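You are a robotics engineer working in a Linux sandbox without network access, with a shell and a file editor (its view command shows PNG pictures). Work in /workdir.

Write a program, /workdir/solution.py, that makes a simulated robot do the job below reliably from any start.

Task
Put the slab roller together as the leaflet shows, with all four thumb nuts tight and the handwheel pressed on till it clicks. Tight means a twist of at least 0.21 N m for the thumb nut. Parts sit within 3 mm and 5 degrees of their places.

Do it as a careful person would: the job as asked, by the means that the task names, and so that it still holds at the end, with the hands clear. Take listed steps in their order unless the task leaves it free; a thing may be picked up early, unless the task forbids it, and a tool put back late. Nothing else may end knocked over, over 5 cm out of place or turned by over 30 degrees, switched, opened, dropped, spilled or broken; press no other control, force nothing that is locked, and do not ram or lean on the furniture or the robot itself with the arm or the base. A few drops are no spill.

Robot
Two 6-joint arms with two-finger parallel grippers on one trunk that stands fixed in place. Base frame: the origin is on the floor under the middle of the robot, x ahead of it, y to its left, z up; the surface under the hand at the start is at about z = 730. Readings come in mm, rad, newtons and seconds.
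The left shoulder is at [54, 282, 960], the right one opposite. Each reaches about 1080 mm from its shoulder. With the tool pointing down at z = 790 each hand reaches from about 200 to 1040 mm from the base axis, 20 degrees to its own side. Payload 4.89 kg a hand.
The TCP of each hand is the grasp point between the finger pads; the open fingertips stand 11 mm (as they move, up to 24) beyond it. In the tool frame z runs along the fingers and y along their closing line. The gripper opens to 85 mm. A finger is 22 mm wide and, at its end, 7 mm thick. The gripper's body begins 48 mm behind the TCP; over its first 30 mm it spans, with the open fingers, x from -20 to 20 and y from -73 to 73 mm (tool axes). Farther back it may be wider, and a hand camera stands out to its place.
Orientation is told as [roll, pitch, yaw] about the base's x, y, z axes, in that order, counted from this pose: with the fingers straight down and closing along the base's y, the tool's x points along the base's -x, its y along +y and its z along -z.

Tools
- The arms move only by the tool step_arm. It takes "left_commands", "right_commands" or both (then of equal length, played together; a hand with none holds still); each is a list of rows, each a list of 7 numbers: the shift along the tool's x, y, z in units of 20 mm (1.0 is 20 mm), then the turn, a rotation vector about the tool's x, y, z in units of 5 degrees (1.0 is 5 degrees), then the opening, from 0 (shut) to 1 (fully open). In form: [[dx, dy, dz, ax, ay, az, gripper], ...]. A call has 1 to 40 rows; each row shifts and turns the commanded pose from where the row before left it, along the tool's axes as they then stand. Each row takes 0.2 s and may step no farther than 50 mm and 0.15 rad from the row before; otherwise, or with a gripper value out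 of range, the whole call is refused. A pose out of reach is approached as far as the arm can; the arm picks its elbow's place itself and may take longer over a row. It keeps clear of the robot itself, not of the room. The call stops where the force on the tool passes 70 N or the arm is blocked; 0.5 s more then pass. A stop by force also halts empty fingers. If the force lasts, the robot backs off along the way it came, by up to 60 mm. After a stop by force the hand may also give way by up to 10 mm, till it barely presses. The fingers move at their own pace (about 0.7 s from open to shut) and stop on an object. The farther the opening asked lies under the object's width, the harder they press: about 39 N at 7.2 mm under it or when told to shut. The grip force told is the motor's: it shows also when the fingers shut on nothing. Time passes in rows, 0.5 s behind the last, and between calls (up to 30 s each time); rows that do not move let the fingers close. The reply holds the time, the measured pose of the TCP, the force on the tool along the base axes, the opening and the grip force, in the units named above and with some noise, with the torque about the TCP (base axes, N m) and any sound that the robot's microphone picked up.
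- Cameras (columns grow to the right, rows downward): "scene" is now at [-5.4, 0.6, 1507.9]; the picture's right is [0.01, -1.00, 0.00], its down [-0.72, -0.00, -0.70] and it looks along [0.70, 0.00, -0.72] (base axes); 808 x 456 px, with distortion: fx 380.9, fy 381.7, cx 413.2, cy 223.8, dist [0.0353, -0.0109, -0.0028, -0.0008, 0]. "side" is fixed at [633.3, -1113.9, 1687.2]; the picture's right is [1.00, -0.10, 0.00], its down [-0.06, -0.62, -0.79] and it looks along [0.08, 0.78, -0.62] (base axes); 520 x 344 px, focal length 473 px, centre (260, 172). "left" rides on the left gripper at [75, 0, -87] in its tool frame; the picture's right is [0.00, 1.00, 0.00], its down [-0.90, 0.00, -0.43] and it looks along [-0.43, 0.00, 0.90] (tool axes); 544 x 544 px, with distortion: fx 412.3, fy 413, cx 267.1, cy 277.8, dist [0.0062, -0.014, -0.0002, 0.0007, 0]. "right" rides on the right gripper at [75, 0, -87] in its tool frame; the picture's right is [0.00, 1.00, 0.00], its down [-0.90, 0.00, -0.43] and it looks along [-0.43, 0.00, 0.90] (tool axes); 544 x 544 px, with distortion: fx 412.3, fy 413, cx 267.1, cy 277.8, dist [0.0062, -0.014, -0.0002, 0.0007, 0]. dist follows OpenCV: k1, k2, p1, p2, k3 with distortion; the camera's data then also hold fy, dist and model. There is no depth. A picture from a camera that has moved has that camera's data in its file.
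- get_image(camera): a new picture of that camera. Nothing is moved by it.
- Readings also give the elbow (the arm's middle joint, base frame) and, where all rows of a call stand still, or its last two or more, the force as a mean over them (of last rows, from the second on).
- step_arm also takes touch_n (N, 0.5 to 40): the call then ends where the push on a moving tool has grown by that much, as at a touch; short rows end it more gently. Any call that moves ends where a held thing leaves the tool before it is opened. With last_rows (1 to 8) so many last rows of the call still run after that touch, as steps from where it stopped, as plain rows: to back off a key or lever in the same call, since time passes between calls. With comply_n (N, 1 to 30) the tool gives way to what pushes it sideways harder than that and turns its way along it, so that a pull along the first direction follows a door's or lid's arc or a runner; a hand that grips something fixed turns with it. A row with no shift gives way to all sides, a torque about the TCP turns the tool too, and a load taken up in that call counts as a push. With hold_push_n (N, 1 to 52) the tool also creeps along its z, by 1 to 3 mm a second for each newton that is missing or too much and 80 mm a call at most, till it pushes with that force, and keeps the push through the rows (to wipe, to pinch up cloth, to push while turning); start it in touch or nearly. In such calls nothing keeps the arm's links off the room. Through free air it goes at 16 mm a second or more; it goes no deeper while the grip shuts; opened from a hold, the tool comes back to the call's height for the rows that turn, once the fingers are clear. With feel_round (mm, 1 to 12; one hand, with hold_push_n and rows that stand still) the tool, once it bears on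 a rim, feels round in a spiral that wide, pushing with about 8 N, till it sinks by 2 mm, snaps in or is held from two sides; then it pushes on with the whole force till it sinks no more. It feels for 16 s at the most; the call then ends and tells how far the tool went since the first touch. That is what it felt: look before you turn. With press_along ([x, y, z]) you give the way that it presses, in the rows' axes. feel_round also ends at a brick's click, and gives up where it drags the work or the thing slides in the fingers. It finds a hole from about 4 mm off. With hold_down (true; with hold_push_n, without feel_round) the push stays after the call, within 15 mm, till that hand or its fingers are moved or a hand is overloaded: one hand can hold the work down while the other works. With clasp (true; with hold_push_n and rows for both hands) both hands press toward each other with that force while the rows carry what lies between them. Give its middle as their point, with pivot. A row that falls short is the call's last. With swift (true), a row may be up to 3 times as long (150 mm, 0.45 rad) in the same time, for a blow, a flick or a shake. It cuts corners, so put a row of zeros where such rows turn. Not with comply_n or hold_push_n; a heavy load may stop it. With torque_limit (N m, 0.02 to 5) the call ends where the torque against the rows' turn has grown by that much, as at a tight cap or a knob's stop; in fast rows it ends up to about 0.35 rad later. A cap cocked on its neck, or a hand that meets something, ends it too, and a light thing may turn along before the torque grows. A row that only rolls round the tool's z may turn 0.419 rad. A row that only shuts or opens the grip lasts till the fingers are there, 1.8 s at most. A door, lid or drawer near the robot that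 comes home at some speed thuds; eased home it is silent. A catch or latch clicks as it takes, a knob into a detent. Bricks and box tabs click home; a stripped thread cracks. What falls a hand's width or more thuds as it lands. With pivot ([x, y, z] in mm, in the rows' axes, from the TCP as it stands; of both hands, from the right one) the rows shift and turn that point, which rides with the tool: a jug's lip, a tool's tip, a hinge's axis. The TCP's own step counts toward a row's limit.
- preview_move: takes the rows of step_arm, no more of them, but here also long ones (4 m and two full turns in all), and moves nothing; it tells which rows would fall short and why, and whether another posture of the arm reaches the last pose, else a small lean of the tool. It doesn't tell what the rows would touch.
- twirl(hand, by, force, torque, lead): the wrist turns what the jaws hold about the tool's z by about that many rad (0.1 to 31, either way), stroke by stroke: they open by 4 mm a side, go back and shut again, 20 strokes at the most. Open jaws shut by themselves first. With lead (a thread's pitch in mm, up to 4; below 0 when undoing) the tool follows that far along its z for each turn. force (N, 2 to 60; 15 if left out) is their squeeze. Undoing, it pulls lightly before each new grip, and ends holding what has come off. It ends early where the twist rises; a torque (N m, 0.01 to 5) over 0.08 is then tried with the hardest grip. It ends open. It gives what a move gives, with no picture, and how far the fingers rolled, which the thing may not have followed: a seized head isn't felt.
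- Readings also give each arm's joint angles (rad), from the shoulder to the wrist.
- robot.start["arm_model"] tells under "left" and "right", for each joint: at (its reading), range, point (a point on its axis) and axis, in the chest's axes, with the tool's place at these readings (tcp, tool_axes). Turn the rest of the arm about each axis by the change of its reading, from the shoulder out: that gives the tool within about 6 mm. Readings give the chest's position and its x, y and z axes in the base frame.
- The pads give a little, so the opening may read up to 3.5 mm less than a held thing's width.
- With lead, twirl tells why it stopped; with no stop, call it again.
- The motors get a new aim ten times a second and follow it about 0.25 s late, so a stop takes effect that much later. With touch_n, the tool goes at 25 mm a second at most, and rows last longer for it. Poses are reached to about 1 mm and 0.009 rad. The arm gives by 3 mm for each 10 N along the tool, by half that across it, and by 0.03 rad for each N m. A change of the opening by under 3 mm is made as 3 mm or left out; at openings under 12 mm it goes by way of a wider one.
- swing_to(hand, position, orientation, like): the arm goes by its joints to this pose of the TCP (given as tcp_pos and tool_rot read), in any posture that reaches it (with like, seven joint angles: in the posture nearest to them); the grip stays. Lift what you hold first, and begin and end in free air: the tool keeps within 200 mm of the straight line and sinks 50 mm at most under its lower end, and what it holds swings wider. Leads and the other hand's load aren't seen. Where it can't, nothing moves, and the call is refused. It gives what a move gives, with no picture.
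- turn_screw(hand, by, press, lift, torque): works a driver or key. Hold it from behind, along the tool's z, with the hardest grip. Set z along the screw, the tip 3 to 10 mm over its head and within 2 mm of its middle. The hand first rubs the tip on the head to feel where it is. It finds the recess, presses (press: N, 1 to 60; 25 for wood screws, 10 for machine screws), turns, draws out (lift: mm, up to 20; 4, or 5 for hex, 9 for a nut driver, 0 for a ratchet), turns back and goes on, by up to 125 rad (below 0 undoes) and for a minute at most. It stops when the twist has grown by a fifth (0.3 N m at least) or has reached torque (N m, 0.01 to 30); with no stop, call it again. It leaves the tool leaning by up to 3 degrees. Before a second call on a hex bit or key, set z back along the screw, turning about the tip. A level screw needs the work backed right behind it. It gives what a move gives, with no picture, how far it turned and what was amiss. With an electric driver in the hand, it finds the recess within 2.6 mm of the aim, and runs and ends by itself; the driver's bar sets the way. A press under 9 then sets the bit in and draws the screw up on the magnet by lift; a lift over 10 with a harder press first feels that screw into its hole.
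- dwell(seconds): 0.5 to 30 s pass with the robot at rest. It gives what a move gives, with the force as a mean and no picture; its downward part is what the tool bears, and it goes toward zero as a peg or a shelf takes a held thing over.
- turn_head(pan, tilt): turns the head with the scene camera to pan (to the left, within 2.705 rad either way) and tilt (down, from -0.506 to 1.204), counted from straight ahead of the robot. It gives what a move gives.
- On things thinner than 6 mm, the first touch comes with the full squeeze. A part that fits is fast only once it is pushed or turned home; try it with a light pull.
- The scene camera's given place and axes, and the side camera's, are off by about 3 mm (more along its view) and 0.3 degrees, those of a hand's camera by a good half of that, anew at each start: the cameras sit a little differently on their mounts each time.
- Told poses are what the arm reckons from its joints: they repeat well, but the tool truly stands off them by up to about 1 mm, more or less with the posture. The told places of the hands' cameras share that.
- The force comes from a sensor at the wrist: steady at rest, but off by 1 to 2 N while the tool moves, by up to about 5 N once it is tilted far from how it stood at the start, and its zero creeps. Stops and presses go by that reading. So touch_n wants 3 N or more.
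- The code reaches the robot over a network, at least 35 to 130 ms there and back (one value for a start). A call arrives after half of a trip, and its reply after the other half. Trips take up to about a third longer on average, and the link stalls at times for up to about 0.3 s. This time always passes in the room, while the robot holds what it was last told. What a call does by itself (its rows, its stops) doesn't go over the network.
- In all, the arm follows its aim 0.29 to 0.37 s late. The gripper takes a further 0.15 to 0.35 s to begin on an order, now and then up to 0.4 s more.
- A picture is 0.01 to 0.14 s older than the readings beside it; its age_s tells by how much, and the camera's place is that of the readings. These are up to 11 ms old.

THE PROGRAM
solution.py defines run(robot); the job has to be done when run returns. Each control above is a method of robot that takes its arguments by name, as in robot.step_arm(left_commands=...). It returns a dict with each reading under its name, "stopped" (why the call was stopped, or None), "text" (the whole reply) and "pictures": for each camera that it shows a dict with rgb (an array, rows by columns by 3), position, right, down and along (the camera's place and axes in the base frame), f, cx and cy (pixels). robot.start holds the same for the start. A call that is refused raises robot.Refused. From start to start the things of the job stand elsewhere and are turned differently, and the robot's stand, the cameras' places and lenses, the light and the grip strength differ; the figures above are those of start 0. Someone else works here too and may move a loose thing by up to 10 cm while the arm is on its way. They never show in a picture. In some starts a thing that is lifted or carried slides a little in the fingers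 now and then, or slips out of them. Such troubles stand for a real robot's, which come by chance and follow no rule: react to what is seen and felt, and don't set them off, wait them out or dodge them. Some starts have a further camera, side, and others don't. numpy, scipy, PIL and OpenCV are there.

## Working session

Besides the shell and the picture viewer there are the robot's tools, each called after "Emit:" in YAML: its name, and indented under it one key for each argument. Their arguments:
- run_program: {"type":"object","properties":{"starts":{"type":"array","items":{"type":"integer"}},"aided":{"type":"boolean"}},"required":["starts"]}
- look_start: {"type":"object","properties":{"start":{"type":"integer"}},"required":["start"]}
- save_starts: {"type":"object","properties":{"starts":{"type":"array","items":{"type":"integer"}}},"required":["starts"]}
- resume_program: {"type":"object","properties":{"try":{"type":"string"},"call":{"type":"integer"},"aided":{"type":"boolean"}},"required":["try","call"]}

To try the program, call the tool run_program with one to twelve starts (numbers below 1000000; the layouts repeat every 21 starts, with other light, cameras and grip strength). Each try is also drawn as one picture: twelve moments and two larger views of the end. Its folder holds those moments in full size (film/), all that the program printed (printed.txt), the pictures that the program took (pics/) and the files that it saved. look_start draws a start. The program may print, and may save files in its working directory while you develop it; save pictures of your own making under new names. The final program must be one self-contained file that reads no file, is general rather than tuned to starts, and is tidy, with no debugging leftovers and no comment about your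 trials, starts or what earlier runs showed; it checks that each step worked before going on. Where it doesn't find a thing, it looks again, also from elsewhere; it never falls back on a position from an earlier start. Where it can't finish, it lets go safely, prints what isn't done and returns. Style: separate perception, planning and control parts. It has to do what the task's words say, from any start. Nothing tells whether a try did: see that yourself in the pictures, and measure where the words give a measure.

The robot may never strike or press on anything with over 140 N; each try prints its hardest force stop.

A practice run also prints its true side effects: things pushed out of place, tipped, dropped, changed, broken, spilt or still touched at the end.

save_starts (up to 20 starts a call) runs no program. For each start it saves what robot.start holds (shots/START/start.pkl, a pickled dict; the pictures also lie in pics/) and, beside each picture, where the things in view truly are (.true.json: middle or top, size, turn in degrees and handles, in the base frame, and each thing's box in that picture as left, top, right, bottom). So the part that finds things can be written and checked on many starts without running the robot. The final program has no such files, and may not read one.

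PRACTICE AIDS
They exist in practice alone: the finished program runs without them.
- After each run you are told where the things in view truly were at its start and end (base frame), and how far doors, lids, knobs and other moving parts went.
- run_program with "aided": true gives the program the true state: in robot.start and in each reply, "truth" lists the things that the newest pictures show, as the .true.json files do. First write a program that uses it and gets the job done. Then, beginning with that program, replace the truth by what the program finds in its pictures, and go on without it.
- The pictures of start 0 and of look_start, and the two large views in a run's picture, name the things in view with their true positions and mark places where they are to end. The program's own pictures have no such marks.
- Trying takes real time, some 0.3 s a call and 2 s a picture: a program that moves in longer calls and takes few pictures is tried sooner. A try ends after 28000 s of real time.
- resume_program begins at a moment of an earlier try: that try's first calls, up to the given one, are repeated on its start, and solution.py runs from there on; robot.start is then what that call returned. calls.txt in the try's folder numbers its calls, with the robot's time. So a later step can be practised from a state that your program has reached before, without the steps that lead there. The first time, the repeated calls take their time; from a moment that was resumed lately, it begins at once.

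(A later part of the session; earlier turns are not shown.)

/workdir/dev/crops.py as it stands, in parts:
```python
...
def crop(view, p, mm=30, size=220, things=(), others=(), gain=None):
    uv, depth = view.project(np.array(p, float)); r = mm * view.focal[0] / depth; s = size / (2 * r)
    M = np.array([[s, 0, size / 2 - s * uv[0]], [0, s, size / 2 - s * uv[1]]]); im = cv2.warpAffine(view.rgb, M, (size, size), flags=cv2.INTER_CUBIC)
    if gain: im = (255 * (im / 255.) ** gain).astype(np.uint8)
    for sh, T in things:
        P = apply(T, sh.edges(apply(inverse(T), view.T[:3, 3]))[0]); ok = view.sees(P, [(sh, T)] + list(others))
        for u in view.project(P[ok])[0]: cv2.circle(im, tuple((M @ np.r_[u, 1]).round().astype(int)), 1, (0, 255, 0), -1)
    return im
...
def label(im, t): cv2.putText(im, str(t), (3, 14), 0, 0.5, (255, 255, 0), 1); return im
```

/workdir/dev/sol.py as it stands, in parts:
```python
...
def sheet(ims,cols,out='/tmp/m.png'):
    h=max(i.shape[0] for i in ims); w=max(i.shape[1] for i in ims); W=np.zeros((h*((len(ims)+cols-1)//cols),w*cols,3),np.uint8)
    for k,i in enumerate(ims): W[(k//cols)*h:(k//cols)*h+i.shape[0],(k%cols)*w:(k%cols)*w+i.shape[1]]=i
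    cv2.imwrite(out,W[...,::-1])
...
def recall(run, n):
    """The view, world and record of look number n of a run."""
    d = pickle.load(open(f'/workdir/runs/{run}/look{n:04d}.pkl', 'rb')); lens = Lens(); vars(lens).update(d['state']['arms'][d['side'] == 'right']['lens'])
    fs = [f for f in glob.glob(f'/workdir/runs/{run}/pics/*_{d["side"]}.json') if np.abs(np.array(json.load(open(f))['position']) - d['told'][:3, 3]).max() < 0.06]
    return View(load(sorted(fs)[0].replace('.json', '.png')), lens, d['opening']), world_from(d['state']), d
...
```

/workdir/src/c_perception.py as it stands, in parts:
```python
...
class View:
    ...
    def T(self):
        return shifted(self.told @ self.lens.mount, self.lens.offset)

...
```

```bash
cd /workdir; cat src/f_control.py; cat src/g_job.py
```

```text
# =====================================================================================
# Control: the arms, and the job's steps with their checks.
# =====================================================================================


class Trouble(Exception):
    """A step did not work out.  Near place, if one is given, things may not be as they were thought to be."""

    def __init__(self, what, place=None):
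        super().__init__(what)
        self.place = place


class Arm:
    """One arm.  It keeps track of the commanded pose, since the rows count from there."""

    def __init__(self, robot, side):
        self.robot, self.side, self.sign = robot, side, 1 if side == "left" else -1
        self.kinematics = Kinematics(robot.start, side)
        self.lens, self.bias = Lens(), np.zeros(3)
        self.read(robot.start)
        self.aim, self.grip, self.parked = self.tcp, min(self.opening, FULL_OPENING), False
        self.plan, self.held = None, None  # while it holds a part: the plan for it, and its pose in the tool's frame

    @property
    def tcp(self):
        return shifted(self.told, self.bias)

    @property
    def part(self):
        return None if self.plan is None else self.plan.part

    def read(self, reply):
        self.reply, self.stopped = reply, reply["stopped"] or ""
        self.told = pose(reply[f"{self.side}_tcp_pos"],
                         Rotation.from_euler("xyz", reply[f"{self.side}_tool_rot"]).as_matrix() @ TOOL_DOWN)
        self.force, self.opening = vec(*reply[f"{self.side}_wrist_force"]), reply[f"{self.side}_opening"]

    def call(self, name, **arguments):
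        try:
            self.read(getattr(self.robot, name)(**arguments))
        except self.robot.Refused as refusal:
            raise Trouble(f"a move was refused: {refusal}") from refusal

    def heard(self, *sounds):
        return any(sound in str(self.reply.get("heard")) for sound in sounds)

    def look(self):
        view = View(self.robot.get_image(camera=self.side)["pictures"][self.side], self.lens, self.opening)
        change = view.tool[:3, 3] - self.tcp[:3, 3]
        self.bias, self.aim = self.bias + change, shifted(self.aim, change)
        return view

    def play(self, poses, **options):
        """Step through the poses, one row each; tells whether all rows ran."""
        for first in range(0, len(poses), 40):
            ahead = poses[first:first + 40]
            steps = [inverse(A) @ B for A, B in zip([self.aim] + ahead, ahead)]
            rows = [[*(step[:3, 3] / 20).tolist(), *(turn_of(step[:3, :3]) / (5 * DEGREE)).tolist(),
                     float(self.grip / FULL_OPENING)] for step in steps]
            self.call("step_arm", **{f"{self.side}_commands": rows}, **options)
            self.aim = self.aim_after(ahead, options)
            note_call(self, ahead[-1], options)
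            if self.plan is not None and self.opening < 4:
                part, self.part.T, self.plan = self.part, None, None
                raise Trouble(f"the {part.kind.name} has left the fingers", self.tcp[:3, 3])
            if self.stopped:
                return False
        return True

    def aim_after(self, poses, options):
        """The commanded pose after a call that was to run through the poses."""
        if "comply_n" in options or (self.stopped and "row's line" not in self.stopped):
            return self.tcp
        if "hold_push_n" in options:
            return pose(self.tcp[:3, 3], poses[-1][:3, :3])
        if self.stopped:
            return nearest_on([self.aim] + poses, self.tcp[:3, 3])
        if np.linalg.norm(self.force) > 9:
            return poses[-1]
        distance, angle = gap(self.tcp, poses[-1])
        return nudged(poses[-1], offset_from(self.tcp, poses[-1]) * (1 if distance > 4 or angle > 0.03 else 0.3))

    def move(self, goal, speed=FAST, **options):
        return self.play(between(self.aim, goal, speed), **options)

    def push(self, by, speed=SLOW, **options):
        return self.move(shifted(self.aim, by), speed, **options)

    def back_off(self, distance):
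        return self.push(-self.tcp[:3, 2] * distance, GENTLE)

    def settle(self, goal, within=0.5):
        """Go to a pose nearby, and make up for what the joints leave over."""
        self.move(goal, GENTLE)
        for _ in range(4):
            error = offset_from(goal, self.tcp)
            if self.stopped or (np.linalg.norm(error[:3] * (1, 1, 0.4)) < within and np.linalg.norm(error[3:]) < 0.008):
                break
            self.play([nudged(self.aim, 0.75 * error)])

    def jaws(self, opening):
        if abs(opening - self.grip) > 1:
            self.grip = float(min(opening, FULL_OPENING))
            self.play([self.aim])

    def twirl(self, by, torque, lead):
        """Turn what is between the jaws; tells how far the fingers rolled."""
        self.call("twirl", hand=self.side, by=by, force=20.0, torque=torque, lead=lead)
        self.aim, self.grip = self.tcp, self.opening
        note_call(self, self.aim, {"twirl": self.reply.get("fingers rolled")})
        return float(self.reply.get("fingers rolled", 0.0))


PARK = vec(380, 540, 1080)
SURVEY = (((-10, 290, -14), 0, 480), ((40, 0, 0), -90, 430), ((0, 300, -14), 50, 430))
LOOK_BACK = 68.0
NUT_TWIST = 0.4  # N m, well over what counts as tight
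MOST_PRESS = 29.0  # N; more would shove the whole machine
PATIENCE = 14


class Job:
    """The steps of the leaflet, each with its checks."""

    def __init__(self, robot):
        self.robot, self.world, self.scene_lens = robot, None, Lens()
        self.arms = [Arm(robot, side) for side in ("left", "right")]
        self.doubts, self.searches = [], 0

    # ---- Getting about ----------------------------------------------------------------

    def travel(self, arm, goal):
        """Move through free air; the other arm first gets out of the way."""
        for other in self.arms:
            if other is not arm:
                self.park(other)
        arm.parked = False
        self.follow_route(arm, goal)

    def follow_route(self, arm, goal):
        """Go slowly and feel for a touch where the way is narrow, and where a part is brought down."""
        load = None if arm.part is None else (arm.part.kind.shape, arm.held)
        up, across, down = plan_route(Room(self.world, arm.part), arm, arm.aim, goal, arm.opening, load)
        legs = [leg for leg in (up, across, down._replace(narrow=down.narrow or load is not None)) if leg.poses]
        for narrow, group in itertools.groupby(legs, key=lambda leg: leg.narrow):
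            if not arm.play([T for leg in group for T in leg.poses], **({"touch_n": 9} if narrow else {})):
                raise Trouble(f"a move was stopped ({arm.stopped})", arm.tcp[:3, 3])

    def park(self, arm):
        if not arm.parked:
            self.follow_route(arm, tool_pose(PARK * (1, arm.sign, 1)))
            arm.parked = True

    def reach_in(self, arm, tool):
        """Bring the open fingers to a part along their own line, feeling for anything in the way."""
        self.travel(arm, tool @ pose(-Z * 35))
        arm.settle(tool @ pose(-Z * 35), 1.0)
        if not arm.push(tool[:3, 3] - arm.tcp[:3, 3], touch_n=6):
            arm.back_off(40)
            raise Trouble("the fingers met something", tool[:3, 3])

    # ---- Looking ----------------------------------------------------------------------

    def look_at(self, arm, points, wanted, opening=FULL_OPENING, part=None, unlike=()):
        """A view of the points in a list, which is empty if the hand cannot get to see them."""
        T = plan_look(Room(self.world, part), arm, points, wanted, max(opening, arm.opening), unlike)
        if T is None:
            return []
        self.travel(arm, T)
        arm.jaws(opening)
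        return [arm.look()]

    def look_around(self, arm, sights):
        views = []
        for target, yaw, distance in sights:
            target = apply(self.world.site, vec(*target) * (1, arm.sign, 1))
            views += self.look_at(arm, target[None], look_pose(target, arm.sign * yaw * DEGREE, distance))
        return views

    def overview(self):
        """The head's view and the base's pose in it; the head turns if the base does not show."""
        for head in (None, (0.0, 0.8), (0.35, 0.65), (-0.35, 0.65), (0.0, 0.5)):
            if head is not None:
                self.robot.turn_head(pan=head[0], tilt=head[1])
            view = View(self.robot.get_image(camera="scene")["pictures"]["scene"], self.scene_lens)
            view.learn_cast()
            base = find_base([view])
            if base is not None:
                return view, base
        raise Trouble("the base is not to be seen")

    def survey(self):
        """Find the base, learn how the cameras sit, and find the parts."""
        for arm in self.arms:
            above = shifted(arm.aim, Z * max(0, PARK[2] - arm.aim[2, 3]))
            arm.grip, arm.parked = FULL_OPENING, True
            arm.play(between(arm.aim, above, FAST) + between(above, tool_pose(PARK * (1, arm.sign, 1)), FAST))
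        scene, rough = self.overview()
        self.world = World(rough, find_board(scene, [scene], rough, []), None)
        views, bases = [], []
        for arm in self.arms:
            own = self.look_around(arm, SURVEY)
            if not own:
                raise Trouble(f"the {arm.side} hand cannot get to see the board")
            own[0].learn_cast()
            seen = find_base(own)
            bases.append(calibrate(own, rough if seen is None else seen, [])[0])
            views += own
        base = levelled(np.mean(bases, 0))
        for lens, seen in zip([arm.lens for arm in self.arms] + [self.scene_lens], bases + [rough]):
            lens.offset = (base - seen)[:3, 3]
        board = find_board(scene, views, base, [(BASE_SHAPE, base)])
        self.world = World(base, board, find_leaflet(scene, base, board))
        self.world.find_all(views)
        self.world.add_stands()
        note("survey", base[:3, 3], [part.kind.name for part in self.world.missing()])

    def search_near(self, place):
        """Look again around a place where things are not as they were thought to be."""
        arm = min(self.arms, key=lambda arm: np.linalg.norm(arm.kinematics.shoulder - place) + 150 * arm.parked)
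        target, views = vec(*place[:2], self.world.ground(place) + 20), []
        for yaw in (0, -70 * arm.sign):
            views += self.look_at(arm, target[None], look_pose(target, yaw * DEGREE, 360),
                                  unlike=[view.tool for view in views])
        self.world.update(views, place)

    def search_everywhere(self):
        """Look over the whole table again, each time from other sides."""
        self.searches += 1
        sights = [((x + 110 * (self.searches % 2), y, z), wrap(yaw + 40 * self.searches, 180), distance)
                  for (x, y, z), yaw, distance in SURVEY]
        self.world.update([view for arm in self.arms for view in self.look_around(arm, sights)])

    def inspect(self, plan):
        """Look at a part from close by, and from a second side where it lies oddly or shows poorly."""
        part, kind, world = plan.part, plan.part.kind, self.world
        points, others, views = apply(part.T, probes(kind)[0]), world.things(part), []
        for _ in range(2):
            views += self.look_at(plan.arm, points, plan.take.tool @ pose(-Z * LOOK_BACK), plan.take.opening, part,
                                  [view.tool for view in views])
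            if not views:
                raise Trouble(f"the hand cannot get to see the {kind.name}")
            score, T = world.examine(world.stencil(views, kind, others), kind, part.T, others)
            note("close look", kind.name, round(score, 2), offset_from(kind.nearest(T, part.T), part.T) * (1, 1, 1, 57, 57, 57))
            if score < HOPELESS or (score > SURE and kind.rest_of(T) == 0):
                break
        if score < LIKELY or gap(T, part.T)[0] > 15:
            place, part.T = part.T[:3, 3], None
            raise Trouble(f"the {kind.name} is not where it was", place)
        part.T = kind.nearest(T, part.T)

    def confirm(self, arm, part, seat, proud):
        """See that a part is in its seat, or stands out of it by proud; where in doubt, from a second side too."""
        kind, world, views = part.kind, self.world, [arm.look()]
        place = part.T = shifted(world.base @ seat, -world.way_in(kind) * proud)
        world.track_base(views)
        T = world.sight_at_seat(views, part, seat, [proud])
        if T is None or not world.sits(kind, T, seat, proud):
            for _ in range(2):
                views += self.look_at(arm, apply(place, probes(kind)[0]), look_pose(place[:3, 3], 0, 220), part=part,
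                                      unlike=[view.tool for view in views])
            world.track_base(views)
            T = world.sight_at_seat(views, part, seat, np.arange(0, kind.entry + 4, 7))
        world.place(part, T, seat)
        if T is None or not world.sits(kind, T, seat, proud):
            raise Trouble(f"the {kind.name} is not in its seat", place[:3, 3] if T is None else None)

    # ---- Taking and laying down -------------------------------------------------------

    def take(self, plan):
        arm, part, grip, kind = plan.arm, plan.part, plan.grip, plan.part.kind
        try:
            self.inspect(plan)
            stance = plan_take(Room(self.world, part), arm, grip, take_options(arm, part, grip), np.inf)
            if stance is None:
                raise Trouble(f"the {kind.name} cannot be taken that way")
            arm.jaws(stance.opening)
            self.reach_in(arm, stance.tool)
            held = inverse(arm.tcp) @ kind.nearest(part.T, arm.tcp @ inverse(grip.G))
            arm.jaws(0)
            if not -4 < arm.opening - grip.width < 2:
                arm.jaws(stance.opening)
                arm.back_off(40)
                raise Trouble(f"the fingers missed the {kind.name}", part.T[:3, 3])
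        except Trouble:
            part.failures.append(plan.take.tool)
            raise
        arm.plan, arm.held = plan._replace(take=stance), inverse(grip.G)
        arm.held[[0, 2], 3] = held[[0, 2], 3]
        arm.push(Z * 25, 8.0)

    def let_go(self, arm, opening):
        arm.part.T, arm.plan = arm.tcp @ arm.held, None
        arm.jaws(opening)
        arm.back_off(LOOK_BACK)

    def lay_down(self, arm, stance):
        self.travel(arm, shifted(stance.tool, Z * 20))
        arm.push(-Z * 21, touch_n=4)
        self.let_go(arm, stance.opening)

    # ---- Fitting ----------------------------------------------------------------------

    def line_up(self, plan):
        """Bring the held part before its seat; gives the tool's pose that has it in the seat."""
        arm, kind, world = plan.arm, plan.part.kind, self.world
        way = world.way_in(kind)
        goal = kind.nearest(world.base @ plan.seat, plan.put.tool @ arm.held) @ inverse(arm.held)
        self.travel(arm, shifted(goal, -way * (kind.entry + 12)))
        view = arm.look()
        arm.held = sight_held(view, kind, arm.held, world.things(arm.part))
        world.track_base([view], arm.part, [(kind.shape, view.tool @ arm.held)])
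        goal = kind.nearest(world.base @ plan.seat, arm.tcp @ arm.held) @ inverse(arm.held)
        end = shifted(goal, Z * plan.put.short)
        if (not -4 < arm.opening - plan.grip.width < 2 or arm.kinematics.stretch(end) > 0.996
                or Room(world, arm.part).arm_clearance(arm, end, arm.opening, ROOMY) < -0.5):
            raise Trouble(f"the {kind.name} has shifted too far in the fingers")
        arm.settle(shifted(goal, -way * (kind.entry + 3)))
        return goal

    def slide_in(self, plan, goal, feel):
        """Push the held part gently to its seat, with feel feeling round where it butts; tells what is left."""
        arm, kind, short = plan.arm, plan.part.kind, plan.put.short
        way = self.world.way_in(kind)

        def left():
            return (goal - arm.tcp)[:3, 3] @ way

        for touch in (6, 9, 9):
            arm.push(way * (left() - short - kind.proud + (0 if short else 1.5)), touch_n=touch, comply_n=3)
            note("left", round(left(), 1), "aside", (arm.tcp - goal)[:3, 3])
            if left() < short + kind.proud + 2:
                break
            if feel and touch > 6 and left() > kind.entry - 5:
                arm.play([arm.aim] * 2, hold_push_n=8, feel_round=4, press_along=(way @ arm.tcp[:3, :3]).tolist())
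        return left()

    def mount(self, plan):
        arm, kind = plan.arm, plan.part.kind
        for attempt in range(3):
            left = self.slide_in(plan, self.line_up(plan), feel=attempt > 0)
            if left < plan.put.short + kind.proud + 4:
                self.let_go(arm, plan.put.opening)
                return self.confirm(arm, plan.part, plan.seat, kind.proud)
            arm.push(-self.world.way_in(kind) * (kind.entry + 12 - left), GENTLE)
        raise Trouble(f"the {kind.name} does not go in", arm.tcp[:3, 3])

    def get_ready(self, part, tools, opening):
        """Choose an arm and one of the tool poses for work on a part, and set the jaws for it."""
        chosen = plan_fastening(self.world, self.arms, part, tools, opening)
        if chosen is None:
            raise Trouble(f"no hand gets at the {part.kind.name}", part.T[:3, 3])
        arm, tool = chosen
        self.travel(arm, tool @ pose(-Z * LOOK_BACK))
        arm.jaws(opening)
        return arm, tool

    def tighten(self, nut):
        """Run a nut down its stud till the twist has risen."""
        grip, floor = upright_grip(NUT), (self.world.base @ nut.seat)[2, 3]
        arm, tool = self.get_ready(nut, np.array(NUT.alike(nut.T)) @ grip.G, grip.width + 13)
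        self.reach_in(arm, tool)
        high = nut.T[2, 3] - floor
        for _ in range(5):
            high -= arm.twirl(31.0, NUT_TWIST, THREAD_PITCH) * THREAD_PITCH / (2 * math.pi)
            tight = "torque asked" in arm.stopped
            arm.jaws(grip.width + 13)
            if tight:
                break
            arm.settle(shifted(tool, Z * (floor + max(high, 1.0) - nut.T[2, 3])), 0.8)
        arm.back_off(LOOK_BACK)
        self.confirm(arm, nut, nut.seat, 0.0)
        if not tight:
            raise Trouble("a thumb nut does not get tight")
        nut.fast = True

    def press_on(self, wheel):
        """Press on the wheel's hub with the shut fingertips till it clicks."""
        way = self.world.way_in(WHEEL)
        arm, tool = self.get_ready(wheel, [pressing_pose(wheel.T, way)], 0.0)
        self.travel(arm, shifted(tool, -way * 14))
        arm.push(way * 20, touch_n=5)
        for _ in range(16):
            if arm.heard("snap", "click") or -arm.force @ way > MOST_PRESS:
                break
            arm.push(way * (1.5 if -arm.force @ way < MOST_PRESS - 8 else 0.8))
        clicked = arm.heard("snap", "click")
        arm.move(shifted(tool, -way * 20), GENTLE)
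        if not clicked:
            raise Trouble("the handwheel does not click", wheel.T[:3, 3])
        wheel.fast = True
        self.centre(wheel)

    def centre(self, wheel):
        """The press has shifted the roller within its play: draw it back by the wheel's rim."""
        grip, place = upright_grip(WHEEL), self.world.base @ wheel.seat
        arm, tool = self.get_ready(wheel, np.array(WHEEL.alike(place)) @ grip.G, grip.width + 14)
        self.world.track_base([arm.look()])
        self.reach_in(arm, self.world.base @ wheel.seat @ inverse(place) @ tool)
        arm.jaws(0)
        arm.jaws(grip.width + 14)
        arm.back_off(LOOK_BACK)
        self.confirm(arm, wheel, wheel.seat, 0.0)

    # ---- The whole job ----------------------------------------------------------------

    def advance(self, kind, seat):
        """Do the next thing that a seat needs."""
        world = self.world
        if world.occupant(seat) is not None:
            return (self.tighten if kind is NUT else self.press_on)(world.occupant(seat))
        if not world.loose(kind):
            return self.search_everywhere()
        plan = plan_next(world, self.arms, kind, seat)
        if plan is None:
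            raise Trouble(f"no hand can take the {kind.name}", world.loose(kind)[0].T[:3, 3])
        note_plan(plan)
        self.take(plan)
        if plan.seat is not None:
            return self.mount(plan)
        self.lay_down(plan.arm, plan.put)
        plan.part.regrips += 1

    def recover(self):
        """Put back what a hand still holds, and look again wherever things went otherwise than planned."""
        for arm in self.arms:
            if arm.plan is not None:
                self.lay_down(arm, arm.plan.take)
        while self.doubts:
            self.search_near(self.doubts.pop())

    def assemble(self):
        attempts = collections.Counter()
        while self.world.open_steps():
            kind, seat = self.world.open_steps()[0]
            attempts[id(seat)] += 1
            if attempts[id(seat)] > PATIENCE:
                raise Trouble(f"the {kind.name} could not be fitted")
            try:
                self.recover()
                self.advance(*self.world.open_steps()[0])
                note_state(self)
            except Trouble as trouble:
                print("Trying again:", trouble)
                note("TROUBLE", trouble)
                self.doubts += [] if trouble.place is None else [trouble.place]

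    def withdraw(self):
        """Empty the hands and take them clear of the work."""
        for arm in self.arms:
            try:
                if arm.plan is not None:
                    self.lay_down(arm, arm.plan.take)
                self.park(arm)
            except Trouble as trouble:
                print(f"The {arm.side} hand is not clear:", trouble)


def run(robot):
    job = Job(robot)
    try:
        job.survey()
        note_state(job)
        job.assemble()
        print("Done: the slab roller is together.")
    except Trouble as trouble:
        steps = STEPS if job.world is None else [kind for kind, _ in job.world.open_steps()]
        print(f"Stopped: {trouble}. Not done:", ", ".join(kind.name for kind in steps))
    job.withdraw()
```

```bash
cd /workdir; cat build.py; ls dev; cat dev/sol.py; cat dev/crops.py; cat dev/t_cal.py; cat dev/x_fast.py; cat dev/lg.sh dev/ev.sh; ls runs
```

```text
"""build.py [dev [state.pkl] [extra.py]] | final"""
import sys, glob, re, base64, zlib
src = ''.join(open(f).read() for f in sorted(glob.glob('/workdir/src/[a-y]_*.py')))
if sys.argv[1] == 'final':
    src = ''.join(l for l in src.splitlines(True) if not re.match(r'\s*note(_\w+)?\(', l))
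else:
    st = [a for a in sys.argv[2:] if a.endswith('.pkl')]
    src += '\nRESUME = %r\n' % (base64.b64encode(zlib.compress(open(st[0], 'rb').read())).decode() if st else None)
    src += open('/workdir/dev/wrap.py').read()
    for a in sys.argv[2:]:
        if a.endswith('.py'): src += '\n' + open(a).read()
compile(src, 'solution.py', 'exec'); open('/workdir/solution.py', 'w').write(src); print(len(src.splitlines()), 'lines')
cam0.py
chk1.py
colstat.py
crops.py
ev.sh
exp_lib.py
fit_all.py
fit_base.py
fit_base_def.py
fit_fing.py
fit_wheel.py
geofit.py
leaf.py
lg.sh
lib0.py
mont.py
rect_grip.py
sol.py
t_base.py
t_cal.py
t_chock.py
t_find.py
t_leaf.py
t_leaf2.py
t_mask.py
t_plan.py
t_wheel.py
t_wheel2.py
t_wheel3.py
t_wheel4.py
wrap.py
x_fast.py
x_nut.py
x_survey.py
x_wheel.py
import glob as _g, sys, json, pickle, time, os
for _f in sorted(_g.glob('/workdir/src/[a-y]_*.py')): exec(compile(open(_f).read(),_f,'exec'))
import glob
VERB=[0]
def note(*a):
    if VERB[0]: print(*a)
from cam0 import load
np.set_printoptions(precision=2,suppress=True,linewidth=200)
KINDS={k.name:k for k in STEPS}
def truth(i):
    seen={}
    for f in sorted(glob.glob(f'/workdir/shots/{i}/pics/*.true.json')):
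        for t in json.load(open(f))['things']: seen[(t['name'],tuple(t['centre']))]=t
    out=[]
    for (n,c),t in seen.items():
        c=vec(*c); R=np.eye(3)
        if 'block' in n or 'cap' in n or 'guard' in n: R=turn(Z*math.radians(t['yaw']+90))
        if 'cap' in n: c[2]=762
        if 'gap' in n: c[2]=767.5
        if 'driven' in n: c[1]+=20.5
        if 'nut' in n: R=turn(Y*math.radians(t['tilt']))
        out.append((KINDS[n],pose(c,R),t))
    b=[T for n,T,t in out if n is PLAIN][0][:3,3]+(149,259.7,-8)
    return out,b
def draw(view,things,others=(),s=1.0,col=(0,255,0),im=None):
    im=cv2.resize(view.rgb,None,fx=s,fy=s,interpolation=cv2.INTER_CUBIC) if im is None else im
    for sh,T in things:
        P=apply(T,sh.edges(apply(inverse(T),view.T[:3,3]))[0]); ok=view.sees(P,[(sh,T)]+list(others))
        for u in view.project(P[ok])[0]: cv2.circle(im,tuple(((u+0.5)*s-0.5).round().astype(int)),1 if s>1.2 else 0,col,-1)
    return im
def sheet(ims,cols,out='/tmp/m.png'):
    h=max(i.shape[0] for i in ims); w=max(i.shape[1] for i in ims); W=np.zeros((h*((len(ims)+cols-1)//cols),w*cols,3),np.uint8)
    for k,i in enumerate(ims): W[(k//cols)*h:(k//cols)*h+i.shape[0],(k%cols)*w:(k%cols)*w+i.shape[1]]=i
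    cv2.imwrite(out,W[...,::-1])
def note_call(*a): pass
def note_plan(*a): pass
def note_state(*a): pass
_SHAPES = {'base': BASE_SHAPE, 'leaflet': LEAFLET_SHAPE, **{k.name: k.stand for k in STEPS if k.stand is not None}}
def world_from(s):
    w = World(s['base'], s['board'], None); w.fixtures = [(_SHAPES[k], T) for k, T in s['fixtures']]
    w.site = s.get('site', s['base'])
    for p, d in zip(w.parts, s['parts']):
        vars(p).update(d)
        if p.seat is not None: p.seat = min(p.kind.seats, key=lambda q: gap(q, p.seat)[0]); p.fast = d.get('fast', True)
    return w
def recall(run, n):
    """The view, world and record of look number n of a run."""
    d = pickle.load(open(f'/workdir/runs/{run}/look{n:04d}.pkl', 'rb')); lens = Lens(); vars(lens).update(d['state']['arms'][d['side'] == 'right']['lens'])
    fs = [f for f in glob.glob(f'/workdir/runs/{run}/pics/*_{d["side"]}.json') if np.abs(np.array(json.load(open(f))['position']) - d['told'][:3, 3]).max() < 0.06]
    return View(load(sorted(fs)[0].replace('.json', '.png')), lens, d['opening']), world_from(d['state']), d
class FakeArm:
    def __init__(s,start,side):
        s.side=side; s.kinematics=Kinematics(start,side); s.parked=False; s.tcp=tool_pose((380,540 if side=='left' else -540,1080))
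def arms_from(d): return [FakeArm(d['state']['start'],k) for k in ('left','right')]
def show(P,W):
    if P is None: return 'None'
    g=P.grip; return f'{P.part.kind.name[:9]:9} {"seat" if P.seat is not None else "REST"} {P.arm.side[0]} c{P.cost:.1f} g{g.cost:.1f} take {P.take.cost:.1f} l{lean_of(P.take.tool)/DEGREE:.0f} o{P.take.opening-g.width:.0f} put {P.put.cost:.1f} l{lean_of(P.put.tool)/DEGREE:.0f} s{P.put.short} from {(P.part.T[:3,3]-W.base[:3,3]).round()} to {((P.put.tool@inverse(g.G))[:3,3]-W.base[:3,3]).round()}'
from sol import *
def looks(run): return sorted(int(f[-8:-4]) for f in glob.glob(f'/workdir/runs/{run}/look*.pkl'))
def crop(view, p, mm=30, size=220, things=(), others=(), gain=None):
    uv, depth = view.project(np.array(p, float)); r = mm * view.focal[0] / depth; s = size / (2 * r)
    M = np.array([[s, 0, size / 2 - s * uv[0]], [0, s, size / 2 - s * uv[1]]]); im = cv2.warpAffine(view.rgb, M, (size, size), flags=cv2.INTER_CUBIC)
    if gain: im = (255 * (im / 255.) ** gain).astype(np.uint8)
    for sh, T in things:
        P = apply(T, sh.edges(apply(inverse(T), view.T[:3, 3]))[0]); ok = view.sees(P, [(sh, T)] + list(others))
        for u in view.project(P[ok])[0]: cv2.circle(im, tuple((M @ np.r_[u, 1]).round().astype(int)), 1, (0, 255, 0), -1)
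    return im
def near_looks(run, p, within=200):
    out = []
    for n in looks(run):
        d = pickle.load(open(f'/workdir/runs/{run}/look{n:04d}.pkl', 'rb'))
        q = apply(inverse(d['told']), np.array(p, float))
        if np.linalg.norm(q) < within and q[2] > 0 and np.abs(q[:2] / q[2]).max() < 0.55: out.append(n)
    return out
def label(im, t): cv2.putText(im, str(t), (3, 14), 0, 0.5, (255, 255, 0), 1); return im
from crops import *
def survey_views(run):
    V={'left':[],'right':[]}; L={k:Lens() for k in V}
    for n in looks(run)[:6]:
        v,W,d=recall(run,n); v.lens=L[d['side']]; V[d['side']].append(v)
    for k in V: V[k][0].learn_cast()
    return V,W
if __name__=='__main__':
  ims=[]
  for run in sys.argv[1:]:
    V,W=survey_views(run); tr,b=truth(int(run.split('start')[1])%21)
    print(run,'rough',(W.base[:3,3]-b).round(1))
    for k in V:
        B0=find_base(V[k]); B,sh=calibrate(V[k],B0 if B0 is not None else W.base,[]); m=V[k][0].lens.mount
        print('  ',k,None if B0 is None else (B0[:3,3]-b).round(1),(B[:3,3]-b).round(1),(turn_of(B[:3,:3])*57.3).round(2),'share %.2f'%sh,'mount',m[:3,3].round(1),(turn_of(m[:3,:3])*57.3).round(2))
        ims+=[draw(v,[(BASE_SHAPE,B)]) for v in V[k]]
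  sheet(ims[-6:],3)
# dev only: skip most of the twirling
def _tighten(self, nut):
    grip = upright_grip(NUT)
    arm, tool = self.get_ready(nut, np.array(NUT.alike(nut.T)) @ grip.G, grip.width + 13)
    nut.fast = True
Job.tighten = _tighten
#!/bin/bash
# lg.sh RUN FROM TO : compact log lines between two call numbers
awk -v a=$2 -v b=$3 '/^#/{n=substr($1,2)+0} n>=a && n<=b' /workdir/runs/$1/log.txt | sed 's/stopped in row/ROW/; s/the force on the tool changed by as much as was asked.*/touch/; s/; the commanded pose is now the measured one//; s/e\[0. 0. 0.\] r\[0. 0. 0.\] //; s/  */ /g; s/\[ /[/g' | cut -c1-${4:-230}
#!/bin/bash
# ev.sh RUN FROM TO [width]: events only
awk -v a=$2 -v b=$3 '/^#/{n=substr($1,2)+0} n>=a && n<=b && !/^#/ {print n, $0}' /workdir/runs/$1/log.txt | grep -v "STATE\| review \|at seat .* 0.[0-4][0-9]* [0-9.]* \[\|find .* 0\.[0-7][0-9]* \[" | sed 's/  */ /g; s/\[ /[/g; s/lower bearing block/lower/; s/thumb nut/nut/; s/ real .*//; s/; the commanded.*//; s/the force on the tool changed by as much as was asked/touch/' | cut -c1-${4:-130}
002_start1
003_start1
004_start1
005_start14
006_start1
007_start0
007_start11
007_start12
007_start14
008_start1
009_start1
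010_start1
011_start1
012_start0
012_start11
012_start12
012_start14
```

```bash
cd /workdir; cat dev/t_plan.py; cat dev/wrapper.py 2>/dev/null | head -120; ls runs/012_start0 | head -30; ls runs/012_start0 | wc -l
```

```text
from sol import *
class FakeArm:
    def __init__(s,start,side):
        s.side=side; s.kinematics=Kinematics(start,side); s.parked=False; s.tcp=tool_pose((380,540 if side=='left' else -540,1080))
def world_of(i):
    tr,b=truth(i); s=pickle.load(open(f'/workdir/shots/{i}/start.pkl','rb')); B=pose(b); bd=np.array([[-194.5,-427],[154,451.3]])
    v=View(s['pictures']['scene'],Lens()); v.learn_cast(); v.lens.offset=b-find_base([v])[:3,3]
    W=World(B,bd,find_leaflet(v,B,bd))
    for k,T,t in tr:
        if k is NUT and t['tilt']: T=pose(T[:3,3],turn(Z*float(os.environ.get('YAW',0))*DEGREE)@turn(Y*math.radians(t['tilt'])))
        W.missing(k)[0].T=T
    W.missing(WHEEL)[0].T=pose(b+(86.5,-366,41))
    for p in W.missing(NUT): p.T=pose(b+(240,-350,-18))
    W.add_stands()
    return W,[FakeArm(s,'left'),FakeArm(s,'right')]
if __name__=='__main__':
  for i in map(int,sys.argv[1:]):
    W,arms=world_of(i); print('start',i,W.base[:2,3].round()); t00=time.time()
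    for kind in STEPS:
        for seat in kind.seats:
            for n in range(5):
                t0=time.time(); P=plan_next(W,arms,kind,seat)
                if P is None: print('  NO PLAN',kind.name,seat[:3,3]); W.place(W.loose(kind)[0],W.base@seat,seat); break
                g=P.grip; room=Room(W,P.part); hover=shifted(P.put.tool,-W.way_in(kind)*((kind.entry+12-P.put.short) if P.seat is not None else 20))
                R=plan_route(room,P.arm,shifted(P.take.tool,Z*25),hover,g.width,(kind.shape,inverse(g.G)))
                if os.environ.get('V') or P.cost>4.5 or P.seat is None or R[1].narrow:
                  print(f'  {kind.name[:9]:9} {"seat" if P.seat is not None else "REST"} {P.arm.side[0]} c{P.cost:.1f} g{g.cost:.1f} take {P.take.cost:.1f} l{lean_of(P.take.tool)/DEGREE:.0f} o{P.take.opening-g.width:.0f} put {P.put.cost:.1f} l{lean_of(P.put.tool)/DEGREE:.0f} s{P.put.short} from {(P.part.T[:2,3]-W.base[:2,3]).round()} to {((P.put.tool@inverse(g.G))[:2,3]-W.base[:2,3]).round()} {[len(l.poses)*(-1 if l.narrow else 1) for l in R]} {time.time()-t0:.0f}s')
                P.part.T=shifted(P.put.tool,-Z*P.put.short)@inverse(g.G); P.arm.tcp=P.put.tool; P.part.regrips+=1
                if P.seat is None and kind is NUT and P.part.T[2,2]>0.9: P.part.T=pose((*P.part.T[:2,3],W.ground(P.part.T[:3,3])+8))
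                if P.seat is not None:
                    W.place(P.part,shifted(W.base@seat,-W.way_in(kind)*kind.proud),seat)
                    if kind is NUT and not plan_fastening(W,arms,P.part,np.array(NUT.alike(P.part.T))@upright_grip(NUT).G,40.5): print('  NO TIGHTEN')
                    if kind is WHEEL and not (plan_fastening(W,arms,P.part,[pressing_pose(P.part.T,W.way_in(WHEEL))],0) and plan_fastening(W,arms,P.part,np.array(WHEEL.alike(P.part.T))@upright_grip(WHEEL).G,26)): print('  NO PRESS')
                    P.part.T=W.base@seat; P.part.fast=True
                    break
    print('  total %.0f s'%(time.time()-t00))
calls.txt
film
film.png
log.txt
look0005.pkl
look0007.pkl
look0009.pkl
look0012.pkl
look0014.pkl
look0016.pkl
look0019.pkl
look0027.pkl
look0032.pkl
look0035.pkl
look0045.pkl
look0050.pkl
look0053.pkl
look0061.pkl
look0066.pkl
look0069.pkl
look0077.pkl
look0083.pkl
look0086.pkl
look0094.pkl
look0099.pkl
look0102.pkl
look0110.pkl
look0116.pkl
look0120.pkl
look0128.pkl
144
```

```bash
cd /workdir; cat dev/wrap.py; cat dev/cam0.py; python dev/t_cal.py 012_start0 012_start11 012_start12 012_start14
```

```text
# ---------------- dev wrapper ----------------
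import pickle, base64, time, traceback, zlib
np.set_printoptions(precision=2, suppress=True, linewidth=220)
_LOG = open('log.txt', 'w'); _N = [0]; _T0 = time.time()
def note(*a): print(f'   ', *a, file=_LOG, flush=True)
def note_call(arm, goal, options):
    r = arm.reply; heard = [l for l in r['text'].splitlines() if l.startswith('heard') or 'tool went' in l]
    heard += [] if bool(r.get('heard')) == any(l.startswith('heard') for l in heard) else ['HEARDKEY?']
    print(f"#{_N[0]} {r['t']:.1f} {arm.side[0]} {arm.tcp[:3,3].round(1)} e{(arm.tcp-goal)[:3,3].round(1)} r{(offset_from(arm.tcp,goal)[3:]*57.3).round(1)} F{arm.force} o{arm.opening}/{arm.grip:.0f}",
          {k: v for k, v in options.items() if k != 'press_along'} or '', (arm.stopped or '')[:150], *heard, file=_LOG, flush=True)
def note_plan(P):
    g = P.grip
    print(f'PLAN {P.part.kind.name} {"seat" if P.seat is not None else "REST"} {P.arm.side} c{P.cost:.1f} g{g.cost:.1f} w{g.width} take {P.take.cost:.1f} l{lean_of(P.take.tool)/DEGREE:.0f} o{P.take.opening-g.width:.0f} put {P.put.cost:.1f} l{lean_of(P.put.tool)/DEGREE:.0f} s{P.put.short} from {P.part.T[:3,3].round()} real {time.time()-_T0:.0f} cpu {time.process_time():.0f}', file=_LOG, flush=True)
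_SHAPES = {'base': BASE_SHAPE, 'leaflet': LEAFLET_SHAPE, **{k.name: k.stand for k in STEPS if k.stand is not None}}
_START = {}
def state_of(job):
    w = job.world; names = {id(v): k for k, v in _SHAPES.items()}
    return dict(start=_START, n=_N[0], base=w.base, board=w.board, fixtures=[(names[id(s)], T) for s, T in w.fixtures],
                site=w.site, parts=[{k: v for k, v in vars(p).items() if k != 'kind'} for p in w.parts], scene=vars(job.scene_lens),
                arms=[dict(lens=vars(a.lens), bias=a.bias, parked=a.parked, grip=a.grip, aim=a.aim) for a in job.arms])
def note_state(job):
    pickle.dump(state_of(job), open(f'state{_N[0]:04d}.pkl', 'wb')); print('STATE', _N[0], file=_LOG, flush=True)
def restore(job, s):
    w = job.world = World(s['base'], s['board'], None); w.fixtures = [(_SHAPES[k], T) for k, T in s['fixtures']]
    w.site = s.get('site', s['base'])
    for p, d in zip(w.parts, s['parts']):
        vars(p).update(d)
        if p.seat is not None: p.seat = min(p.kind.seats, key=lambda q: gap(q, p.seat)[0]); p.fast = d.get('fast', True)
    vars(job.scene_lens).update(s['scene'])
    for a, d in zip(job.arms, s['arms']):
        vars(a.lens).update(d['lens']); a.bias, a.parked, a.grip, a.aim = d['bias'], d['parked'], d['grip'], d['aim']
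class _Proxy:
    def __init__(s, robot): s._r = robot; s.start = robot.start; s.Refused = robot.Refused
    def __getattr__(s, name):
        f = getattr(s._r, name)
        def call(**k):
            _N[0] += 1; return f(**k)
        return call
_look = Arm.look
def _saving_look(arm):
    v = _look(arm); print(f'#{_N[0]} look {arm.side} bias {arm.bias}', file=_LOG, flush=True)
    if _JOB[0].world is not None:
        pickle.dump(dict(side=arm.side, opening=v.opening, told=v.told, state=state_of(_JOB[0]), held=arm.held, part=None if arm.part is None else _JOB[0].world.parts.index(arm.part)), open(f'look{_N[0]:04d}.pkl', 'wb'))
    return v
Arm.look = _saving_look
_JOB = [None]; _init = Job.__init__
def _job_init(self, robot): _init(self, robot); _JOB[0] = self
Job.__init__ = _job_init
_run = run
def run(robot):
    p = _Proxy(robot)
    try:
        if RESUME:
            s = pickle.loads(zlib.decompress(base64.b64decode(RESUME))); p.start = {**s['start'], **{k: v for k, v in robot.start.items() if k not in s['start']}}
            _START.update(s['start']); _N[0] = s['n']
            def resumed(self): restore(self, s)
            Job.survey = resumed
        else:
            _START.update({k: robot.start[k] for k in ('arm_model', 'chest position', 'chest axes')})
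        _run(p)
    except Exception:
        traceback.print_exc(); traceback.print_exc(file=_LOG)
    print('calls', _N[0], 'real %.0f cpu %.0f' % (time.time() - _T0, time.process_time()), file=_LOG, flush=True)
import numpy as np, json, cv2, glob
from PIL import Image
def load(path):
    d=json.load(open(path.replace('.png','.json'))); d['rgb']=np.array(Image.open(path).convert('RGB')); return d
def ray(d,uv):
    K=np.array([[d['f'],0,d['cx']],[0,d.get('fy',d['f']),d['cy']],[0,0,1]])
    n=cv2.undistortPoints(np.array(uv,float).reshape(-1,1,2),K,np.array(d.get('dist',[0]*5),float)).reshape(-1,2)
    R=np.array([d['right'],d['down'],d['along']]).T
    v=np.c_[n,np.ones(len(n))]@R.T
    return np.array(d['position']), v/np.linalg.norm(v,axis=1,keepdims=True)
def onz(d,uv,z):
    o,v=ray(d,uv); return o+v*((z-o[2])/v[:,2:3])
def tri(obs):
    A=np.zeros((3,3));b=np.zeros(3)
    for d,uv in obs:
        o,v=ray(d,uv); v=v[0]; M=np.eye(3)-np.outer(v,v); A+=M; b+=M@o
    return np.linalg.solve(A,b)
012_start0 rough [4.9 0.4 1.1]
   left [ 0.6 -0.  -3.5] [-0.4 -0.4 -0.4] [-0.05 -0.11 -0.02] share 0.93 mount [-2.   0.7 -3.9] [-0.02  0.15 -0.05]
   right [1.8 0.3 2.2] [ 0.8  0.6 -0. ] [-0.03 -0.08 -0.14] share 0.88 mount [ 0.9 -1.6  0.6] [-0.01 -0.01  0.08]
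012_start11 rough [ 8.9 -1.   3. ]
   left [0.9 0.  0.6] [ 1.2 -0.7 -0.5] [-0.12 -0.2   0.04] share 0.92 mount [ 0.5 -0.2 -1.8] [0.   0.08 0.1 ]
   right [ 1.8  1.4 -0.4] [ 1.2  0.8 -0.1] [-0.01 -0.15 -0.1 ] share 0.85 mount [ 0.4 -1.2 -0.1] [-0.05  0.05  0.23]
012_start12 rough [ 6.  12.4 -0.8]
   left [-0.8  0.5 -1. ] [ 0.5  0.3 -0.1] [-0.05 -0.18 -0.04] share 0.90 mount [ 0.6  0.6 -0.7] [-0.    0.08 -0.14]
   right None [0.7 3.7 2.2] [ 0.3  -0.32  0.87] share 0.69 mount [-0.8 -1.4 -2.2] [-0.73  0.68 -0.67]
012_start14 rough [ 6.9  6.8 -0.2]
   left None [-2.8  2.6 -1.2] [0.58 0.28 0.01] share 0.69 mount [0.2 1.7 2. ] [ 0.57 -0.08 -0.22]
   right [ 3.5 -0.2 -1.6] [ 0.6  0.7 -0.1] [-0.01 -0.09  0.01] share 0.87 mount [ 0.6  0.3 -4.2] [ 0.01  0.2  -0.2 ]
```

```bash
cd /workdir/dev; cat > t_nut0.py <<'E'
from crops import *
cases=[('012_start0',(926,-341,743),[210,212,220,222,230]),('012_start0',(923,19,742),[255,264]),('012_start14',(779,-188,743),[560,562,570,572,580]),('012_start11',(928,-6,738),[330,342])]
if __name__=='__main__':
  ims=[]
  for run,p,ns in cases:
    for n in ns:
        v,W,d=recall(run,n); ims.append(label(crop(v,p,mm=32,size=230,gain=0.7),f'{run[9:]} {n} {np.linalg.norm(v.T[:3,3]-p):.0f}'))
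  sheet(ims,5)
E
python t_nut0.py
```

```text
(no output)
```

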